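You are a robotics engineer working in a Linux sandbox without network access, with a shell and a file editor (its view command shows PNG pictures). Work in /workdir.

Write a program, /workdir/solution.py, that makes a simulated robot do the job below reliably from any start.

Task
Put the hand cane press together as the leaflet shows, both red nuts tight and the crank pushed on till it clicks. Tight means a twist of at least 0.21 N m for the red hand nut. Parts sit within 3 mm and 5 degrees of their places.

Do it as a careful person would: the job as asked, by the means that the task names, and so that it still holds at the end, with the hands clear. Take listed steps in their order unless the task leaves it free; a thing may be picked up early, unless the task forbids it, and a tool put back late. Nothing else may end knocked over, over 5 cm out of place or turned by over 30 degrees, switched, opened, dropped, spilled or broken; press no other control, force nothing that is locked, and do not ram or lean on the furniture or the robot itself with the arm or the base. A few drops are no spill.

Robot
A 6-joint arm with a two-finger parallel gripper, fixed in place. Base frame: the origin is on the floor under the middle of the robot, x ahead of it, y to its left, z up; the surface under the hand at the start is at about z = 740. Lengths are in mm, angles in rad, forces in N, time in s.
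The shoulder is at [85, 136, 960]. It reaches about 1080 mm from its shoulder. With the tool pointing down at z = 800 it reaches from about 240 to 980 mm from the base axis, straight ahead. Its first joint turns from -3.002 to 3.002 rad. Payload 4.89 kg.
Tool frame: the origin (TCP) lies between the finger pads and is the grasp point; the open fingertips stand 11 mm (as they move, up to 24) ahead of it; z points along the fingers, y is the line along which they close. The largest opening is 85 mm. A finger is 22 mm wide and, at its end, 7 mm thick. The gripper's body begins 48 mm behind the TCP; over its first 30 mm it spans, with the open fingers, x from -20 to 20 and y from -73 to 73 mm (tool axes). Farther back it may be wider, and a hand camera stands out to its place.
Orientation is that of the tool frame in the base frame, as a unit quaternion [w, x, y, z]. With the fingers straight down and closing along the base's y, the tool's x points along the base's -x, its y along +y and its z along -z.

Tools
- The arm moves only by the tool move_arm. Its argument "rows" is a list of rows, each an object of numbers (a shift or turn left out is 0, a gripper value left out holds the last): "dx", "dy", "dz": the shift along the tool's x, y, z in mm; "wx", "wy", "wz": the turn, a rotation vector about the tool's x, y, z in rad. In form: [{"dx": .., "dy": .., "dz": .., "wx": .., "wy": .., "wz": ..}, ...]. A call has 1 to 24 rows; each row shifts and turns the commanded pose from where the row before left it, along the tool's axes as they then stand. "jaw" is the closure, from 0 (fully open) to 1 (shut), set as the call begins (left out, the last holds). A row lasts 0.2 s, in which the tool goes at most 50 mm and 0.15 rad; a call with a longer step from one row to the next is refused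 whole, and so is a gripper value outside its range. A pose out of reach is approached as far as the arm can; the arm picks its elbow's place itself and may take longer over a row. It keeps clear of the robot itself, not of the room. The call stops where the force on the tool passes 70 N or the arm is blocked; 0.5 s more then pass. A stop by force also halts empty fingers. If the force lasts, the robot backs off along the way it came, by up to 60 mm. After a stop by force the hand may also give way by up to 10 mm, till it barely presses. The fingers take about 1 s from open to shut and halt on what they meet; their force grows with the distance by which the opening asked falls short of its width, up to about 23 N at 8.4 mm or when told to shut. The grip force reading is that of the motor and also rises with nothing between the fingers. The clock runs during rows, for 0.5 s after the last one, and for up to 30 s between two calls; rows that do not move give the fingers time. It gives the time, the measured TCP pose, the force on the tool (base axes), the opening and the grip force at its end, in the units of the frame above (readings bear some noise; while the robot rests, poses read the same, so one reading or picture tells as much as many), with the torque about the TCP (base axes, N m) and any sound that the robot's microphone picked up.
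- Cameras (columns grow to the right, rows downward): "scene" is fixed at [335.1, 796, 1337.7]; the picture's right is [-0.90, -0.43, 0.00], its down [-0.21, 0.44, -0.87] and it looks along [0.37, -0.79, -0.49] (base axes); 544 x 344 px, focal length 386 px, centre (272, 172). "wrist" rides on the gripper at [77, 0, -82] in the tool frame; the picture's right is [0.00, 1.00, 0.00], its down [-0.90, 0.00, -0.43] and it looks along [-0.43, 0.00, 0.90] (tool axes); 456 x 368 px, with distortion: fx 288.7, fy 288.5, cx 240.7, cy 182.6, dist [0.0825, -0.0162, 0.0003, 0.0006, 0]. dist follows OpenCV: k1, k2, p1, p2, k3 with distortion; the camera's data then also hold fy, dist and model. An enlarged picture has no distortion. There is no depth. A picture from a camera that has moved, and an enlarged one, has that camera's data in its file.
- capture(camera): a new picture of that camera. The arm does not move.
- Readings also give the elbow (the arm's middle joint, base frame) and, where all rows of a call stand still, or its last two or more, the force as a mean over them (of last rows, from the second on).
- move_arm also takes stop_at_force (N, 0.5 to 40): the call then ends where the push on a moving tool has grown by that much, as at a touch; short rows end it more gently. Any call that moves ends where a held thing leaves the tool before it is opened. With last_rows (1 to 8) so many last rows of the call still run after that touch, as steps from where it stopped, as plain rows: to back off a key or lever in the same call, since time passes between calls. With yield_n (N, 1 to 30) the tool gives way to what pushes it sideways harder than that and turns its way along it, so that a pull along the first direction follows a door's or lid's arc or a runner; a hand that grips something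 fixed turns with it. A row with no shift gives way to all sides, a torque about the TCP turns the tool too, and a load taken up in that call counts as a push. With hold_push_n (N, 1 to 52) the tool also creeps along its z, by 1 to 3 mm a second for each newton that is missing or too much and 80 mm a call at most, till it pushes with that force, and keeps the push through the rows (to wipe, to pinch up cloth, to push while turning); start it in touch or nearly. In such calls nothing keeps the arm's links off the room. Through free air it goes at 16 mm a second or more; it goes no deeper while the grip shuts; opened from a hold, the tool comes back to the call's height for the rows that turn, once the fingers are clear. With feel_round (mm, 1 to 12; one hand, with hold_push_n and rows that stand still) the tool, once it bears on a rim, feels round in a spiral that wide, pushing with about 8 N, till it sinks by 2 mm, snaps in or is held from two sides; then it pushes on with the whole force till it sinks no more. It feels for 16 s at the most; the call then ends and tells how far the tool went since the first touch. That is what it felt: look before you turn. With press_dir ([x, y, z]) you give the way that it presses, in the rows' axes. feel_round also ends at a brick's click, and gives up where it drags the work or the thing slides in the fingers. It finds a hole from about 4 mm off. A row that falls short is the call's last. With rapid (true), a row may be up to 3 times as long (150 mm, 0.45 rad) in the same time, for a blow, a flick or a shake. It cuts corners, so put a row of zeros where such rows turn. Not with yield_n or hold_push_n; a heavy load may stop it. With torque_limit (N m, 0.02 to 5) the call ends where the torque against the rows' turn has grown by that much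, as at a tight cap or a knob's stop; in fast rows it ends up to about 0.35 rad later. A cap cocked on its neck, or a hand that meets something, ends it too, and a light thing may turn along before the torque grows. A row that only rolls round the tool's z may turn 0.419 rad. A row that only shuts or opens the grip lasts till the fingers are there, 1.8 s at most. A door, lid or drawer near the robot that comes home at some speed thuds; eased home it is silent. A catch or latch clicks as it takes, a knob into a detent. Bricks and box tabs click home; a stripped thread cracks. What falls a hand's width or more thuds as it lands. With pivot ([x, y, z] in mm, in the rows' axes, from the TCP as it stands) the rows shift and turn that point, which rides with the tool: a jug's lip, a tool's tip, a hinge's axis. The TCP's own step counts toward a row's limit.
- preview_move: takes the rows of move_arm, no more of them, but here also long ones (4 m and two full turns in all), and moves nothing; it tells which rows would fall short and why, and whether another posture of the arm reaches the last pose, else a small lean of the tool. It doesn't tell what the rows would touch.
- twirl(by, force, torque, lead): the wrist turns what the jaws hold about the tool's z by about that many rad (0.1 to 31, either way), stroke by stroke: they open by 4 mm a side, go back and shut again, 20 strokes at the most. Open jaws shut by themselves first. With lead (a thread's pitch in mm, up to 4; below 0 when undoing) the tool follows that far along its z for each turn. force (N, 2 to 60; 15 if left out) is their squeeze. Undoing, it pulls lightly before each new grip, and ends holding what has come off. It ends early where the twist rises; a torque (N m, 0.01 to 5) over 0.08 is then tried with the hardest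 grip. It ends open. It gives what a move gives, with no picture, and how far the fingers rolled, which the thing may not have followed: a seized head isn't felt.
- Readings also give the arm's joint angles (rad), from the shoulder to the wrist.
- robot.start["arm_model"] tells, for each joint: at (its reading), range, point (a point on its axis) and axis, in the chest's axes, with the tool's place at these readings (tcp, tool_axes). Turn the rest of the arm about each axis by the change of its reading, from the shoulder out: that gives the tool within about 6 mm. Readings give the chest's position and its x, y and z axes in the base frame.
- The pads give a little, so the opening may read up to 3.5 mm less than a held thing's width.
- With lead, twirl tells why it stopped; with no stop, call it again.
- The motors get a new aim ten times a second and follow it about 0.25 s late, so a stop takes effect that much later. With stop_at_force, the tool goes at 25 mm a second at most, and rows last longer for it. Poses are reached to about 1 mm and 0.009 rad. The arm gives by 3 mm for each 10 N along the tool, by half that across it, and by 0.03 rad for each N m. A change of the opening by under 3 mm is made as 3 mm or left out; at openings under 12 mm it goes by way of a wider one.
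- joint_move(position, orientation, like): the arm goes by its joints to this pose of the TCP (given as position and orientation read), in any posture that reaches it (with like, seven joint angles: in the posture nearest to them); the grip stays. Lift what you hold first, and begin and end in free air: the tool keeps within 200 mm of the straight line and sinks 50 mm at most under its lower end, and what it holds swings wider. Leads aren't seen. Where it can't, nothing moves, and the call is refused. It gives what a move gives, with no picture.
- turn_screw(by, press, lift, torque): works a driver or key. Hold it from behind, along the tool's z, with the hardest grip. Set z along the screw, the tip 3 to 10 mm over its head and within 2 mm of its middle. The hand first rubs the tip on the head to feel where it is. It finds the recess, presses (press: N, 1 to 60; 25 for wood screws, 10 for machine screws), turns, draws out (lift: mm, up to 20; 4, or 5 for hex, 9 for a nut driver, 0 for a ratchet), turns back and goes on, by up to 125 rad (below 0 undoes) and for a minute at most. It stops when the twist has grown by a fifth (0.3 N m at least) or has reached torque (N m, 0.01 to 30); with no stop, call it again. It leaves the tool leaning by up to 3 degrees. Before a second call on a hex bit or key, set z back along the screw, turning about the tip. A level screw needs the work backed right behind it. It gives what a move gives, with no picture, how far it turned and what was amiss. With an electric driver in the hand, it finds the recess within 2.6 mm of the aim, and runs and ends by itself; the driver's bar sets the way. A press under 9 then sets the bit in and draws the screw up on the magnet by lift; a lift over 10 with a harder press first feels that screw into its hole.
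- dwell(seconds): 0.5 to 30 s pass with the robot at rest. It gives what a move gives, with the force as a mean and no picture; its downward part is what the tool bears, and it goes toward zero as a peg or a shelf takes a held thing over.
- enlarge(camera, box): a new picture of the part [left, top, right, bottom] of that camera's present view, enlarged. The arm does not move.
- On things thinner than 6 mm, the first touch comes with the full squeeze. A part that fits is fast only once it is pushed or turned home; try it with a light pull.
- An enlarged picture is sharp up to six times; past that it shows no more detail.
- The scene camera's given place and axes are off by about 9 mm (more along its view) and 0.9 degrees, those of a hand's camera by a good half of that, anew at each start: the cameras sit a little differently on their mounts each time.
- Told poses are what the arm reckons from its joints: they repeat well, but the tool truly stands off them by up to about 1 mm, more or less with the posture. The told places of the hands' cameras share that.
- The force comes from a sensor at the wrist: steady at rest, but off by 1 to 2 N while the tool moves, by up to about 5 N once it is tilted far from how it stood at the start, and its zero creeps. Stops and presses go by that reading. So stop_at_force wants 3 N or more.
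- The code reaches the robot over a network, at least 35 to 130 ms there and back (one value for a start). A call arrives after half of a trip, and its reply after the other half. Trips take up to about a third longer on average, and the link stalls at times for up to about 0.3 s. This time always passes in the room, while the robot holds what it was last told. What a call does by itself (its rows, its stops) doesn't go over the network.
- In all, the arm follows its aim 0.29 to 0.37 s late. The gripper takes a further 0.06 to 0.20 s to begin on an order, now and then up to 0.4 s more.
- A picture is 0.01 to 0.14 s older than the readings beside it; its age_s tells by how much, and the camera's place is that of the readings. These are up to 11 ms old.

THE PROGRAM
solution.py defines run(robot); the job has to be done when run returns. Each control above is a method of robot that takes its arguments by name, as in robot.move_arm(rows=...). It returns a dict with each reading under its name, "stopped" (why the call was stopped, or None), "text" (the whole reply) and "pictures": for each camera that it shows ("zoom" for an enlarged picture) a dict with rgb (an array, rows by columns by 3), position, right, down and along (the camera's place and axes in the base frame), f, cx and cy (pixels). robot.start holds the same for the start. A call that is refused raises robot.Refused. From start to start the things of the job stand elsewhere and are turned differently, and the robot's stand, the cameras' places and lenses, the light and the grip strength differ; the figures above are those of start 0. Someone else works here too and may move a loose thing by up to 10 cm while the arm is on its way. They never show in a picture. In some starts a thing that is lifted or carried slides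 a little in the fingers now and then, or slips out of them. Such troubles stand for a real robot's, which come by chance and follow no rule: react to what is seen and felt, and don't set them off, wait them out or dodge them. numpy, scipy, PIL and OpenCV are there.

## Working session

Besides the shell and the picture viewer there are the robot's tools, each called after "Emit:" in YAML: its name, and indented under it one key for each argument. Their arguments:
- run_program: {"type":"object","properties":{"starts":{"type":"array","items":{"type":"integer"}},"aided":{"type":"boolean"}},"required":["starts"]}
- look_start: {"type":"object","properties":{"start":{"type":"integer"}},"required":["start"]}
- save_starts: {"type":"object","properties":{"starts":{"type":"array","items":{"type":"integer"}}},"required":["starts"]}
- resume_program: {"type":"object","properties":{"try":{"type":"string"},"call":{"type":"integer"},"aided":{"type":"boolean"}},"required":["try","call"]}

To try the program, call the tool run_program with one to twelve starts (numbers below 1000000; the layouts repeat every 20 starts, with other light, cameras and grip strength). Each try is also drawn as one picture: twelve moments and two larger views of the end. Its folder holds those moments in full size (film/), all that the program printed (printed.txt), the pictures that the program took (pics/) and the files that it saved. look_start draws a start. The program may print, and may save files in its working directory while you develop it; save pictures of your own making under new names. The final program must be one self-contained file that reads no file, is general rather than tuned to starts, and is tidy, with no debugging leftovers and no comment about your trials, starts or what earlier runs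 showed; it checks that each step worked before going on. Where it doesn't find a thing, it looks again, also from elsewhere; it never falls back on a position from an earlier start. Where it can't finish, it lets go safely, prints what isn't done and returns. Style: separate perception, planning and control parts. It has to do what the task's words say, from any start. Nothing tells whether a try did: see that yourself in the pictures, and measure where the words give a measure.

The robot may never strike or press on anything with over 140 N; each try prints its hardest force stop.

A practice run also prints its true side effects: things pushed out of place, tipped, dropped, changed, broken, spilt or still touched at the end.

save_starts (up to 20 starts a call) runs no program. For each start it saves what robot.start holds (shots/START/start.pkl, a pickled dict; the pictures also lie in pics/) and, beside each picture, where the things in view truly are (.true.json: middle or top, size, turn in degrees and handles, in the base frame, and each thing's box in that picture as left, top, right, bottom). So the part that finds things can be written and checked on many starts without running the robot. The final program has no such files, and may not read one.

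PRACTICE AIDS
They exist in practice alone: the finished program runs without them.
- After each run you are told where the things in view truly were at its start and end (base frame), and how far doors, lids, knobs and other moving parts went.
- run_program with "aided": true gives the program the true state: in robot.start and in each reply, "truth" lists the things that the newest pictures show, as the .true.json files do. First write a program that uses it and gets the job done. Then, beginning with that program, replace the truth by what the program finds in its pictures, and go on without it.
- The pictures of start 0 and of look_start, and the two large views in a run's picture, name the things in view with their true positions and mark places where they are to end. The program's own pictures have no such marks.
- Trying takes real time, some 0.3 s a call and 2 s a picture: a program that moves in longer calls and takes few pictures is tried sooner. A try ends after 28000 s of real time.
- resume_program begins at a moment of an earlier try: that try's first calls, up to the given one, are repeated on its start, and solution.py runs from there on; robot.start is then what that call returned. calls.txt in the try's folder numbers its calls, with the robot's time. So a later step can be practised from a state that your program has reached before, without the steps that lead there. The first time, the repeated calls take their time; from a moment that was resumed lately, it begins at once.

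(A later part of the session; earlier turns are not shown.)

```bash
cd /workdir && cat src/40_planning.py src/50_control.py
```

```text
# ======================================================================================
# PLANNING.  Reach, clearance, routes, viewpoints and grasps.
# ======================================================================================

DOWN = np.diag([-1.0, 1.0, -1.0])
SHOULDER = np.array([60.0, 0.0, 960.0])
UPPER_ARM, FOREARM, SIDE_OFFSET, WRIST_OFFSET, HAND_LENGTH = 425.0, 392.0, 134.0, 100.0, 242.0
LINK_RADIUS = 54.0
ROLL_LIMIT = 2.95
LOOSE_HEIGHT = 95.0     # the hand travels above whatever may have been put down unseen
SIGHT_LINE = unit([0.0, -0.27, 1.0])    # in the camera's axes: the middle of what the fingers leave free


class Posture:
    """How the arm stands, elbow up, with its tool at a pose."""

    def __init__(self, tool):
        along = tool[:3, 2]
        wrist = tool[:3, 3] - HAND_LENGTH * along
        out = wrist - SHOULDER
        self.heading = bearing_of(out) - np.arcsin(min(1.0, SIDE_OFFSET / np.hypot(*out[:2])))
        self.ahead = np.array([np.cos(self.heading), np.sin(self.heading), 0.0])
        left = np.cross(Z, self.ahead)
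        link = unit(np.cross(along, left))
        self.roll = np.arctan2(along @ np.cross(tool[:3, 0], link), -link @ tool[:3, 0])
        knuckle = wrist - WRIST_OFFSET * link
        span = knuckle - SIDE_OFFSET * left - SHOULDER
        self.stretch = length = float(np.linalg.norm(span))
        rise = np.arctan2(span[2], span @ self.ahead) + np.arccos(np.clip(
            (UPPER_ARM ** 2 + length ** 2 - FOREARM ** 2) / (2 * UPPER_ARM * length), -1, 1))
        elbow = SHOULDER + UPPER_ARM * (np.cos(rise) * self.ahead + np.sin(rise) * Z)
        self.upper_arm = np.vstack([np.linspace(SHOULDER, elbow, 24) + SIDE_OFFSET * left,
                                    np.linspace(elbow, elbow + SIDE_OFFSET * left, 5)])
        self.links = np.vstack([np.linspace(elbow, SHOULDER + span, 9), knuckle, wrist])
        self.slack = min(UPPER_ARM + FOREARM - 6 - length, span @ self.ahead - 130,
                         100 * (ROLL_LIMIT - abs(self.roll)), 100 * (0.9 - abs(along @ left)))


def reachable(tool, slack=0.0):
    return Posture(tool).slack >= slack


def tool_down(position, yaw, lean=(0, 0, 0)):
    return pose(position, turn(lean) @ turn(yaw * Z) @ DOWN)


def lean_and_yaw(tool):
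    lean = swing(-Z, tool[:3, 2])
    return lean, bearing_of(-turn(-lean) @ tool[:3, 0])


class Leg:
    """A straight move on which the hand turns the way that its wrist allows."""

    def __init__(self, start, end):
        (lean, yaw), (last_lean, last_yaw) = lean_and_yaw(start), lean_and_yaw(end)
        first, last = Posture(start), Posture(end)
        by_joints = wrap(last.heading - first.heading) - (last.roll - first.roll)
        self.start = np.r_[start[:3, 3], yaw, lean]
        self.change = np.r_[end[:3, 3] - start[:3, 3], by_joints + wrap(last_yaw - yaw - by_joints), last_lean - lean]
        self.length = max(np.linalg.norm(self.change[:3]),
                          300 * (abs(self.change[3]) + np.linalg.norm(self.change[4:])))

    def at(self, share):
        now = self.start + share * self.change
        return tool_down(now[:3], now[3], now[4:])

    def samples(self, spacing):
        return [self.at(share) for share in np.linspace(0, 1, 2 + int(self.length / spacing))]


@dataclass
class Room:
    """What the arm has to keep clear of."""
    bodies: list
    floor: float = TABLE_Z

    def clearance(self, tool, opening, load=None, enough=30.0):
        """The least gap round the arm, its hand and the load, which is placed in the tool's axes."""
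        moving = [hand_at(tool, opening), *([Body(load.shape, tool @ load.pose)] if load else [])]
        posture = Posture(tool)
        links = np.vstack([posture.upper_arm, posture.links])
        least = min(enough, posture.links[:, 2].min() - LINK_RADIUS - self.floor,
                    *(one.lowest() - self.floor for one in moving))
        for body in self.bodies:
            least = min(least, -body.depth(links).max() - LINK_RADIUS,
                        *(one.clearance(body, enough) for one in moving))
        return least

    def allows(self, tools, opening, load=None, margin=1.0):
        return (all(map(reachable, tools))
                and all(self.clearance(tool, opening, load, margin + 1) >= margin for tool in tools))

    def passes(self, leg, opening, load, margin, ends):
        """Whether a leg keeps a margin, which dwindles towards the ends of the whole way."""
        tools = leg.samples(20)[1:]
        return all(reachable(tool, -4) for tool in tools) and all(
            self.clearance(tool, opening, load, margin + 1) >= min(margin, *(0.2 * gap(tool, end)[0] - 1 for end in ends))
            for tool in tools)

    def route(self, start, end, opening, load=None):
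        """The corners of a safe way between two poses, or None."""
        corners = self.way_over(start, end, opening, load)
        if corners is None and load:
            first, last = (self.in_the_open(tool, opening, load) for tool in (start, end))
            corners = self.way_over(first, last, opening, load)
            return corners and [first, *corners, end]
        return corners

    def in_the_open(self, tool, opening, load):
        """The nearest pose beside this one from which the way up is free."""
        tightest = min(3.0, self.clearance(tool, opening, load)) - 2
        for distance, angle in ((0, 0), *itertools.product((25, 50, 80), np.arange(8) * np.pi / 4)):
            aside = pose(distance * turn(angle * Z) @ X) @ tool
            if (self.passes(Leg(aside, raised(aside, aside[2, 3] + 180)), opening, load, 8 if distance else tightest, [tool])
                    and self.passes(Leg(tool, aside), opening, load, tightest, [tool])):
                return aside
        return tool

    def way_over(self, start, end, opening, load):
        """The corners of the lowest safe way that goes up, across and down; or None."""
        aloft = Room(self.bodies, max(self.floor, TABLE_Z + LOOSE_HEIGHT))
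        tightest = min(3.0, *(self.clearance(tool, opening, load) for tool in (start, end))) - 2
        top = max(start[2, 3], end[2, 3])
        for height in (TABLE_Z, *np.arange(top, max(top + 100, TABLE_Z + 500), 45)):
            first, last = (raised(tool, height) if tool[2, 3] < height else tool for tool in (start, end))
            if (aloft.passes(Leg(first, last), opening, load, 25, (start, end))
                    and all(self.passes(Leg(*ends), opening, load, tightest, ends) for ends in ((start, first), (last, end)))):
                return [corner for corner in (first, last) if corner is not start and corner is not end] + [end]
        return None


def raised(tool, height):
    """The pose lifted to a height, and drawn in towards the shoulder as far as that needs."""
    lifted = shift(z=height - tool[2, 3]) @ tool
    for _ in range(30):
        posture = Posture(lifted)
        if posture.stretch < UPPER_ARM + FOREARM - 10:
            break
        lifted = pose(-8 * posture.ahead) @ lifted
    return lifted


def effort(start, end):
    return Leg(start, end).length


def viewpoints(room, seat, now, target, distance, side=None, slant=0.0, screens=()):
    """Tool poses from which the hand's camera has a target in plain view, the best first.

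    `side` is the bearing of the camera from the target; `slant` leans the hand further that way.
    """
    outward = np.cross(unit((target - SHOULDER) * (1, 1, 0)), Z)
    choices = []
    for yaw, stretch in itertools.product(np.arange(12) * np.pi / 6, (0.0, 0.25, 0.5, 0.75)):
        backward = np.array([np.sin(yaw), -np.cos(yaw), 0.0])
        tool = tool_down((0, 0, 0), yaw, stretch * outward + slant * backward)
        camera = tool @ seat
        tool = pose(target - carry(camera, distance * SIGHT_LINE)) @ tool
        if reachable(tool, 15):
            off_side = 0.0 if side is None else abs(wrap(yaw + np.pi - side))
            choices.append((effort(now, tool) + 1500 * stretch + 2500 * off_side, tool))
    for _, tool in sorted(choices, key=lambda choice: choice[0]):
        eye = (tool @ seat)[:3, 3]
        blocked = any(body.hides(target[None], eye)[0] and body.depth(target[None])[0] < -5 for body in screens)
        if not blocked and room.clearance(tool, FULL_OPENING) >= 25:
            yield tool


def open_side(part, press):
    """The bearing from which a part in the press shows best: its own side, or else the nearer open one."""
    offset = (part.middle - press[:3, 3]) * (1, 1, 0)
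    return bearing_of(offset if np.linalg.norm(offset) > 20 else press[:3, 0] * np.sign(
        (SHOULDER - part.middle) @ press[:3, 0]))


APPROACH = 60.0     # the hand stops this far short of a grasp, to look
LIFT = 35.0
TIP_GAP = 2.0       # what the fingertips keep off the table
RELEASE = 6.0       # how much wider than the part the fingers open to let go
STEEPEST = 1.2      # how far the hand may lean where it puts a part down
TILTS = np.radians([0, *(side * tilt for tilt in (5, 10, 16, 23, 30, 38, 46, 55) for side in SIDES)])


@dataclass
class Grasp:
    hold: Hold
    grip: np.ndarray    # the tool in the part's axes, once it is held
    cost: float

    def tool_at(self, place):
        return place @ spin(Y, self.hold.rock) @ self.grip

    def way_out(self, place):
        return place[:3, :3] @ turn(self.hold.rock * Y) @ place[2, :3]


def backed_off(tool, distance):
    return tool @ shift(z=-distance)


def grasps_of(part):
    """All ways to take a part as it lies, the plainest first."""
    down = -part.pose[2, :3]
    grasps = []
    for hold, tilt, side, twin in itertools.product(part.kind.holds, TILTS, SIDES,
                                                    [SAME] if part.kind.folds else part.kind.twins[:6]):
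        closing = side * turn(hold.roll * Y) @ twin[:3, hold.closing]
        if abs(closing @ down) < 0.4:
            along = turn(tilt * closing) @ unit(down - closing * (closing @ down))
            headroom = carry(part.pose, hold.centre)[2] - TABLE_Z - TIP_GAP - 11 * abs(np.sin(tilt))
            depth = min(hold.depth - min(2.0, 8 * abs(np.sin(tilt))), headroom / np.cos(tilt))
            grip = pose(hold.centre + along * (depth - tip_reach(hold.width)),
                        np.stack([np.cross(closing, along), closing, along], 1))
            awkward = 4 * abs(hold.rock) + abs(hold.roll) + 0.005 * np.hypot(*(hold.centre - part.shape.middle)[:2])
            grasps.append(Grasp(hold, grip, abs(tilt) + awkward + 0.3 * (hold.closing != part.kind.holds[0].closing)))
    return sorted(grasps, key=lambda grasp: grasp.cost)


def opening_for(room, part, grasp, margin=1.0):
    """How wide the fingers may come to a grasp; None if the hand can't come, shut and lift there."""
    tool, width = grasp.tool_at(part.pose), grasp.hold.width
    way_in = [backed_off(tool, distance) for distance in np.linspace(0, APPROACH, 5)]
    lifted = pose(LIFT * grasp.way_out(part.pose)) @ tool
    way_out = [tool, *(raised(lifted, lifted[2, 3] + up) for up in range(0, 151, 30))]
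    if all(map(reachable, (*way_in, lifted))) and room.allows(way_out, width, margin=margin):
        way_in += [raised(way_in[-1], way_in[-1][2, 3] + up) for up in range(30, 121, 30)]
        for spare in (22, 14, 8):
            opening = min(FULL_OPENING, width + spare + 2 * abs(grasp.hold.rock) * grasp.hold.centre[2])
            if room.allows(way_in, opening, margin=max(margin, spare / 5)) and Room([part], 0).allows(way_in, opening):
                return opening
    return None


def lift_for(room, part, way):
    """How far a part can be lifted straight from its place."""
    def leeway(distance):
        return min(part.at(pose(way * distance) @ part.pose).clearance(body, 4.0) for body in room.bodies)

    return next((distance for distance in (LIFT, 20.0) if leeway(distance) > leeway(0) - 1), 10.0)


def can_fit(room, step, goal, way, grasp, margin=0.5):
    """Whether the hand can bring a part to its place along `way`, let go and leave."""
    tools = [pose(way * distance) @ goal @ grasp.grip
             for distance in np.linspace(0, step.clear, 2 + int(step.clear / 20))]
    return all(reachable(tool, 4 * margin) for tool in tools) and room.allows(tools, grasp.hold.width + RELEASE, margin=margin)


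def way_of(step, press):
    """The direction in which a part would come off the press."""
    return -press[:3, 1] if step.kind is CRANK else press[:3, 2]


def goals_of(step, press):
    """The poses in which the hand may bring a part home; the crank goes on with its arm level."""
    if step.kind is CRANK:
        return [press @ step.goal @ spin(Y, side * np.pi / 2) for side in (-1, 1)]
    return [press @ step.goal @ twin for twin in step.kind.twins]


def plan_fitting(room, part, step, press):
    """The grasp and the goal by which a part goes from where it lies into the press, or None."""
    way = way_of(step, press)
    grasps = [] if part.kind.falls and not part.upright else grasps_of(part)
    for grasp, margin in sorted(itertools.product(grasps, (4.0, 1.0)), key=lambda pair: pair[0].cost + 0.5 / pair[1]):
        start = grasp.tool_at(part.pose)
        if reachable(start) and opening_for(room, part, grasp, margin):
            for goal in sorted(goals_of(step, press), key=lambda goal: effort(start, goal @ grasp.grip)):
                if can_fit(room, step, goal, way, grasp):
                    return grasp, goal
    return None


def takes_for(room, part, rest):
    """The plainest grasps that can take a part now and leave it lying in this way."""
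    def slant(grasp, place):
        return np.arccos(np.clip(-grasp.tool_at(place)[2, 2], -1, 1))

    grasps = [grasp for grasp in grasps_of(part)
              if slant(grasp, rest) < STEEPEST and abs(grasp.tool_at(rest)[2, 1]) < 0.4]
    grasps.sort(key=lambda grasp: grasp.cost + max(0.0, slant(grasp, rest) - slant(grasp, part.pose)))
    return list(itertools.islice((grasp for grasp in grasps if opening_for(room, part, grasp)), 12))


def moves_of(room, part, rests, spots):
    """The grasps and places by which a part can be put elsewhere on the table."""
    options = [(rest, takes) for rest in rests if (takes := takes_for(room, part, rest))]
    heading = bearing_of(part.pose[:3, 0])
    for spot, yaw, (rest, takes) in itertools.product(spots, np.radians([0, 45, -45, 90, -90, 135, -135, 180]), options):
        staged = part.at(pose(spot) @ spin(Z, heading + yaw) @ shift(*-carry(rest, part.shape.middle)[:2]) @ rest)
        if all(staged.clearance(body) > 15 for body in room.bodies):
            grasp = next((grasp for grasp in takes if opening_for(room, staged, grasp)), None)
            if grasp:
                yield grasp, staged


def plan_detour(room, part, step, press, spots, moves):
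    """The first of so many moves about the table after which the part can be fitted, or None."""
    spots = sorted(spots, key=lambda spot: np.linalg.norm(spot - part.middle))
    if moves == 1:
        for grasp, staged in moves_of(room, part, part.kind.rests, spots):
            onward = plan_fitting(room, staged, step, press)
            if onward and onward[0].cost < 0.45 and reachable(onward[0].tool_at(staged.pose), 12):
                return grasp, staged.pose
        return None
    rests = [rest @ twin for rest in part.kind.fallen for twin in part.kind.twins]
    roomy = sorted(spots, key=lambda spot: abs(np.linalg.norm(spot - SHOULDER) - 650) / 3 - elbow_room(room, spot))
    for grasp, staged in itertools.islice(moves_of(room, part, rests, roomy[:3]), 16):
        if plan_detour(room, staged, step, press, roomy[:12], moves - 1):
            return grasp, staged.pose
    return None


def elbow_room(room, spot):
    """How far a place on the table is from the nearest thing, told up to a hand's width."""
    return min(100.0, *(-body.depth(spot[None] + 20 * Z)[0] for body in room.bodies))


def plan_swing(room, tool, held, hanging):
    """Tool poses that turn the held crank about its shaft towards hanging, as far as there is room."""
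    side = np.sign(rotvec_of(hanging.pose[:3, :3].T @ held.pose[:3, :3])[1])
    tools = (about(hanging.pose, spin(Y, -side * angle)) @ tool for angle in np.arange(0.05, 0.41, 0.05))
    return list(itertools.takewhile(
        lambda tool: room.allows([tool, backed_off(tool, 25), shift(z=30) @ backed_off(tool, 25)],
                                 held.kind.holds[0].width + 10), tools))


def plan_push(room, crank, now):
    """The pose in which the edge of the shut fingertips touches the middle of the crank's hub."""
    way = crank.pose[:3, 1]
    for slope, side in itertools.product((0.8, 0.6, 1.0, 0.4, 0.25), SIDES):
        along = np.sin(slope) * way - np.cos(slope) * Z
        leading = np.cos(slope) * way + np.sin(slope) * Z
        tool = pose(carry(crank.pose, (0, -HUB_LENGTH, 0)) - tip_reach(0) * along - 10.5 * leading,
                    np.stack([-side * leading, np.cross(along, -side * leading), along], 1))
        tools = [pose(way * distance) @ tool for distance in (-25, -10, 2)]
        if room.allows(tools, 0, margin=4) and room.route(now, tools[0], 0):
            return tool
    return None


def free_spots(press, parts):
    """Places within reach on that stretch of the table over which the parts were laid out."""
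    middles = carry(inverse(press), [part.middle for part in parts])[:, :2]
    grid = itertools.product(*(np.arange(low + 20, high - 10, 25.0) for low, high in zip(middles.min(0), middles.max(0))))
    spots = (carry(press, (x, y, 0)) for x, y in grid)
    return [spot for spot in spots if 400 < np.hypot(*(spot - SHOULDER)[:2]) < 940]


# ======================================================================================
# CONTROL.  Moves, touches, the grip and the cameras.
# ======================================================================================

ROWS_PER_CALL = 24


class Trouble(Exception):
    """Something didn't go as planned; the step may be tried again."""


def row_between(start, end):
    return dict(zip(("dx", "dy", "dz", "wx", "wy", "wz"), map(float, six_of(inverse(start) @ end))))


def eased(leg, pace):
    """Poses along a leg, a row apart, that start and end gently."""
    for count in itertools.count(1):
        steps = np.minimum(pace, 8.0 * np.minimum(np.arange(1, count + 1), np.arange(count, 0, -1)) - 4)
        if steps.sum() >= leg.length:
            return [leg.at(share) for share in np.cumsum(steps) / steps.sum()]


class Arm:
    def __init__(self, robot):
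        self.robot = robot
        self.heard_click = False    # since the fingers last shut or opened
        self.note(robot.start)

    def note(self, reply):
        w, x, y, z = reply["orientation"]
        self.tool = pose(reply["position"], Rotation.from_quat([x, y, z, w]).as_matrix())
        self.opening = float(np.clip(reply["gripper_width"], 0, FULL_OPENING))
        self.force = np.array(reply["contact_force"], float)
        self.reply = reply
        sounds = " ".join(line for line in reply.get("text", "").splitlines() if line.startswith("heard"))
        self.heard_click |= "snap" in sounds or "click" in sounds
        return reply

    def follow(self, tools, rest=0, **options):
        """Goes through the poses, a row each, and rests for some rows; tells why it stopped early."""
        rows = [*map(row_between, [self.tool, *tools], tools), *[{}] * rest]
        for first in range(0, len(rows), ROWS_PER_CALL):
            stopped = self.note(self.robot.move_arm(rows=rows[first:first + ROWS_PER_CALL], **options))["stopped"]
            if stopped:
                return stopped
        return None

    def go(self, *corners, pace=40.0):
        """Moves through free air along straight legs."""
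        tools = [tool for leg in map(Leg, (self.tool, *corners), corners) for tool in eased(leg, pace)]
        stopped = self.follow(tools, rest=2)
        if stopped:
            raise Trouble(f"a move was {stopped}")

    def settle(self, target, way, within=0.4):
        """Comes exactly to a pose, last moving against `way`; the joints ignore very small steps."""
        if effort(self.tool, target) > 15:
            self.go(pose(way * 6) @ target, pace=12)
        for _ in range(4):
            distance, angle = gap(self.tool, target)
            if distance < within and angle < 0.015 * within:
                return
            self.follow([pose(way * back) @ target for back in (6, 6, 3, 0)], rest=2)

    def feel(self, target, force, gentle=(0.0, 0.0)):
        """Moves straight to a pose, slowly over its first and last mm; True if a touch stopped it."""
        leg = Leg(self.tool, target)
        length = max(leg.length, 1.0)
        marks = [*np.arange(1.5, gentle[0], 1.5), *np.arange(gentle[0] + 20, length - gentle[1], 20),
                 *(length - np.arange(0, gentle[1] + 0.1, 1.5))]
        shares = sorted(mark / length for mark in marks if 0 < mark <= length)
        return bool(self.follow([leg.at(share) for share in shares], stop_at_force=force))

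    def press(self, way, force, **options):
        """Pushes along a direction with a force, for a few seconds."""
        self.follow([], rest=12, hold_push_n=force, press_dir=(way @ self.tool[:3, :3]).tolist(), **options)

    def feel_round(self, way):
        self.press(way, 10, feel_round=3)

    def twirl(self, torque, pitch):
        """Screws down what is between the fingers; gives their turn and the twist that ended it."""
        reply = self.note(self.robot.twirl(by=31, force=15, torque=torque, lead=pitch))
        why = reply["stopped"] or ""
        slipped = re.search(r"at about ([\d.]+) N m", why)
        return reply["fingers rolled"], torque if "rose to the torque" in why else float(slipped[1]) if slipped else 0.0

    def rest(self):
        self.note(self.robot.dwell(seconds=1.5))

    def set_opening(self, opening):
        if opening < FULL_OPENING or self.opening < FULL_OPENING - 2:
            self.follow([], rest=1, jaw=float(np.clip(1 - opening / FULL_OPENING, 0, 1)))
        self.heard_click = False

    def holds(self, width):
        """Whether the shut fingers are on something of this width."""
        return max(1.8, width - 3.5) < self.opening < width + 4


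class Eyes:
    def __init__(self, robot, arm):
        self.robot, self.arm = robot, arm
        self.lens = robot.start["pictures"]["wrist"]
        self.mount = Mount(inverse(arm.tool) @ camera_of(self.lens))

    def scene(self):
        return Picture(self.robot.capture(camera="scene")["pictures"]["scene"])

    def close_up(self, points):
        """An enlarged picture of the hand's camera that takes in these points."""
        local = carry(inverse(self.arm.tool @ self.mount.seat @ self.mount.error), points)
        flat = local[:, :2] / np.maximum(local[:, 2:], 20.0)
        size = np.array(self.lens["rgb"].shape[1::-1])
        flat *= 1 + self.lens["dist"][0] * np.minimum(1, np.sum(flat ** 2, 1, keepdims=True))
        pixels = np.clip(flat * self.lens["f"] + (self.lens["cx"], self.lens["cy"]), 0, size)
        half = size / 2 * np.clip(np.max(np.ptp(pixels, axis=0) / size), 1 / 6, 1)
        centre = np.clip((pixels.min(0) + pixels.max(0)) / 2, half, size - half)
        box = [int(round(edge)) for edge in (*(centre - half), *(centre + half))]
        data = self.robot.enlarge(camera="wrist", box=box)["pictures"]["zoom"]
        return Picture(data, self.mount, self.arm.opening)
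```

```bash
cd /workdir && cat src/60_scout.py
```

```text
# ======================================================================================
# FINDING THINGS.  What is known about the table, and where to look to know more.
# ======================================================================================

TALLEST = 290.0                 # nothing on the table is taken to be higher, till it has been looked over
WORK_AREA = (380.0, 560.0)      # how far from the press parts are looked for, in its x and y
FRAME_PATCH = 29000.0           # mm^2 of green, as the fixed camera sees the frame


def log(*words):
    pass


def square(centre, half):
    return np.array([(centre[0] + a * half, centre[1] + b * half, centre[2]) for a in SIDES for b in SIDES])


def surroundings(body, margin):
    corners = carry(body.pose, body.shape.corners)
    return np.vstack([corners + margin * way for way in (X, -X, Y, -Y)])


def within_reach(place):
    """Whether a place lies ahead of the robot, and near enough to be worked at."""
    return place[0] > 250 and np.linalg.norm(place - SHOULDER) < 1100


class Bench:
    """What is known about the table."""

    def __init__(self):
        self.frame = None
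        self.fixtures = []      # the leaflet, the cradle and the stand
        self.loose = []
        self.fitted = []
        self.spots = []         # where a part may be put down
        self.wood = WOOD
        self.floor = TABLE_Z + TALLEST

    def bodies(self, but=None):
        return [body for body in (self.frame, *self.fixtures, *self.fitted, *self.loose) if body and body is not but]

    def screens(self, but=None):
        return [body for body in self.bodies(but) if isinstance(body, Part)]

    def room(self, but=None):
        return Room(self.bodies(but), self.floor)

    def has_room_for(self, part):
        return self.lacking(part.kind) or any(part.support > other.support for other in self.loose_of(part.kind))

    def add(self, part):
        """Notes a loose part; of too many of a kind, the least likely is dropped."""
        self.loose.append(part)
        if part.kind.seat and part.upright and abs(part.pose[2, 3] - TABLE_Z - part.kind.rests[0][2, 3]) < 3:
            self.fixtures.append(Body(part.kind.seat, part.pose))
        if self.lacking(part.kind) < 0:
            self.loose.remove(min(self.loose_of(part.kind), key=lambda other: other.support))

    def loose_of(self, kind):
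        return [part for part in self.loose if part.kind is kind]

    def lacking(self, kind):
        return sum(step.kind is kind for step in STEPS) - sum(part.kind is kind for part in self.loose + self.fitted)

    def missing(self):
        return [kind for kind in KINDS if self.lacking(kind)]

    def accounts_for(self, patch):
        """Whether a patch of colour is on something known, or too far off to matter."""
        point, eye = patch.place(0), patch.picture.camera[:3, 3]
        if (np.abs(carry(inverse(self.frame.pose), point)[:2]) > WORK_AREA).any():
            return True
        rays = np.vstack([point, square(point, 7)])
        return any(body.hides(rays, eye).any() for body in (*self.screens(), *patch.picture.screens))


class Pilot:
    """Takes the hand about the table, clear of all that is known."""

    def __init__(self, robot):
        self.arm = Arm(robot)
        self.eyes = Eyes(robot, self.arm)
        self.bench = Bench()

    def travel(self, tool, load=None):
        corners = self.bench.room().route(self.arm.tool, tool, self.arm.opening, load)
        if corners is None:
            raise Trouble("there is no safe way for the hand")
        self.arm.go(*corners)

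    def rise(self, by):
        self.arm.go(raised(self.arm.tool, self.arm.tool[2, 3] + by), pace=15)

    def look(self, points, distance, side=None, slant=0.0):
        """Brings the hand's camera to where it sees the points and takes their picture."""
        target, room = (points.min(0) + points.max(0)) / 2, self.bench.room()
        for further in (0, 50, 100, 200):
            for tool in viewpoints(room, self.eyes.mount.seat, self.arm.tool, target, distance + further,
                                   side, slant, self.bench.screens()):
                corners = room.route(self.arm.tool, tool, self.arm.opening)
                if corners:
                    self.arm.go(*corners)
                    self.arm.set_opening(FULL_OPENING)
                    return self.eyes.close_up(points)
        raise Trouble("the camera can't be brought to look there")

    def views(self, shots):
        """The pictures of those shots, given as the arguments of `look`, that can be taken."""
        for shot in shots:
            with suppress(Trouble):
                yield self.look(*shot)


class Scout:
    """Finds the press, the leaflet and the parts, and keeps track of them."""

    def __init__(self, pilot):
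        self.pilot, self.bench = pilot, pilot.bench

    def survey(self):
        bench, mount = self.bench, self.pilot.eyes.mount
        frame, first = self.find_frame()
        views = [first, *self.look_round(frame, 380, ((1.7, 0.3), (0.5, 0.45), (-0.5, 0.45), (-1.7, 0.3)))]
        frame = calibrate(frame, views, mount)
        bench.frame = max((frame.at(frame.pose @ twin) for twin in FRAME.twins),
                          key=lambda frame: feature_support(RAILS, frame, views))
        pictures = list(self.scan())
        bench.wood = wood_colour(pictures)
        bench.fixtures.append(Part(LEAFLET_MARGIN, self.find_leaflet(pictures).pose, LEAFLET))
        bench.floor = TABLE_Z + LOOSE_HEIGHT
        views += self.look_round(frame, 240, ((-2.1, 0.0), (-1.0, 0.1), (0.0, 0.0), (1.0, 0.1), (2.1, 0.0)))
        bench.frame = calibrate(bench.frame, views, mount)
        log("frame", bench.frame.pose[:3, 3], np.degrees(bearing_of(bench.frame.pose[:3, 0])), bench.frame.support,
            six_of(mount.error) * (1, 1, 1, 1e3, 1e3, 1e3))
        self.find_parts(pictures, KINDS)
        self.hunt()
        bench.spots = free_spots(bench.frame.pose, [bench.frame, *bench.loose])
        bench.floor = TABLE_Z

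    def find_frame(self):
        """Looks where the fixed camera shows green of the frame's size on wood, and failing that all over."""
        greens = sorted((patch for patch in patches(self.pilot.eyes.scene(), "green") if patch.area > 5000),
                        key=lambda patch: abs(np.log(patch.area / FRAME_PATCH)) - patch.on_wood)
        places = [place for place in (patch.place(50) for patch in greens) if within_reach(place)]
        places += [carry(spin(Z, angle), (700, 0, TABLE_Z)) for angle in (0, 0.45, -0.45)]
        for picture in self.pilot.views((square(place, 200), 450) for place in places):
            for patch in patches(picture, "green")[:2]:
                if patch.area > 5000 and within_reach(place := patch.place(50)):
                    for closer in self.pilot.views([(square(place, 140), 400)]):
                        frame = seek(FRAME, SAME, place, [closer], 60)
                        if frame.support > 0.45:
                            return frame, closer
        raise Trouble("the press's frame is nowhere to be seen")

    def look_round(self, frame, distance, views):
        back = bearing_of(SHOULDER - frame.middle)
        return list(self.pilot.views((surroundings(frame, 15), distance, back + side, slant) for side, slant in views))

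    def scan(self, side=None):
        """Pictures of the whole work area."""
        cells = [(-140, y) for y in (-405, -135, 135, 405)] + [(140, y) for y in (405, 135, -135, -405)]
        return self.pilot.views((square(carry(self.bench.frame.pose, (x, y, 20)), 150), 480, side) for x, y in cells)

    def find_leaflet(self, pictures):
        """Looks where the pictures show a large pale sheet, and failing that all round the press."""
        bench = self.bench
        sheets = sorted((patch for picture in pictures for patch in patches(picture, "pale", bench.wood)
                         if patch.area > 17000 and not bench.accounts_for(patch)), key=lambda patch: -patch.area)[:3]
        places = [patch.place(60) for patch in sheets]
        places += [carry(bench.frame.pose @ spin(Z, angle), (330, 0, 60)) for angle in (0, 0.8, -0.8, np.pi)]
        for place in places:
            views = list(dict.fromkeys(patch.picture for patch in sheets))
            sides = None, bearing_of(bench.frame.middle - place)
            for picture in self.pilot.views((square(place, 300), 600, side) for side in sides):
                views.append(picture)
                leaflet = seek(LEAFLET, SAME, place, views, 230, [bench.frame])
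                log("leaflet", leaflet.middle, leaflet.support)
                if leaflet.support > 0.5:
                    return leaflet
        raise Trouble("the leaflet, which the arm has to keep clear of, is nowhere to be seen")

    def find_parts(self, pictures, kinds):
        """Takes a closer look at each patch of colour that may be a part of these kinds."""
        bench = self.bench
        leads = [patch for picture in pictures for colour in dict.fromkeys(kind.colour for kind in kinds)
                 for patch in patches(picture, colour, bench.wood) if patch.on_wood > 0.25 and kinds_for(patch, kinds)]
        tried = []
        for patch in sorted(leads, key=lambda patch: (patch.on_wood < 0.55, -patch.area)):
            place = patch.place(30)
            if ((patch.on_wood >= 0.55 or kinds_for(patch, bench.missing())) and not bench.accounts_for(patch)
                    and all(np.linalg.norm(place - old) > 15 for old in tried)):
                tried.append(place)
                part = self.examine(patch, kinds_for(patch, kinds))
                log("lead", patch.colour, round(patch.area), place, part and part.kind.name, part and part.pose[2])
                if part:
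                    bench.add(part)

    def examine(self, patch, kinds):
        """The part that a patch belongs to, if any; once the work has begun it may lie in any way."""
        bench, place = self.bench, patch.place(30)
        outline = square(place, 30 + max(kind.shape.radius for kind in kinds))
        shots = [(outline, 350)]
        if bench.spots and any(kind.falls for kind in kinds):
            shots += [(outline, 250, bearing_of(SHOULDER - place) + side, 0.25) for side in (1.3, -1.3)]
        pictures = list(self.pilot.views(shots))
        fits = recognise(patch, kinds, pictures, bench.wood, bench.screens()) if pictures else []
        return next(filter(bench.has_room_for, fits), None)

    def hunt(self, near=None):
        """Looks for the parts that are missing: near a place, round the press, and then everywhere."""
        bench = self.bench
        back = bearing_of(SHOULDER - bench.frame.middle)
        ring = [carry(bench.frame.pose @ spin(Z, angle), (150, 0, 20)) for angle in np.arange(6) * np.pi / 3]
        shots = [(square((*near[:2], TABLE_Z), 170), 450, side)
                 for side in (None, back + 2, back - 2) if near is not None]
        shots += [(square(place, 110), 380, bearing_of(place - bench.frame.middle)) for place in ring]
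        pictures = itertools.chain(self.pilot.views(shots), self.scan(back + 2), self.scan(back - 2))
        while bench.missing() and (picture := next(pictures, None)):
            log("hunt", [kind.name for kind in bench.missing()])
            self.find_parts([picture], bench.missing())

    def check_on(self, place):
        """Whether the parts round a place lie where they were last seen; one that doesn't is looked for."""
        bench = self.bench
        picture = self.pilot.look(square(place, 125), 380)
        for part in [part for part in bench.loose if picture.shows(part) > 0.8]:
            screens = bench.screens(but=part)
            if share_unhidden(part, picture, screens) > 0.6:
                seen = align(part, [picture], screens)
                if seen.support < 0.33:
                    log("gone", part.kind.name, seen.support)
                    bench.loose.remove(part)
                    self.hunt(part.middle)
                    return False
                part.pose = seen.pose
        return True
```

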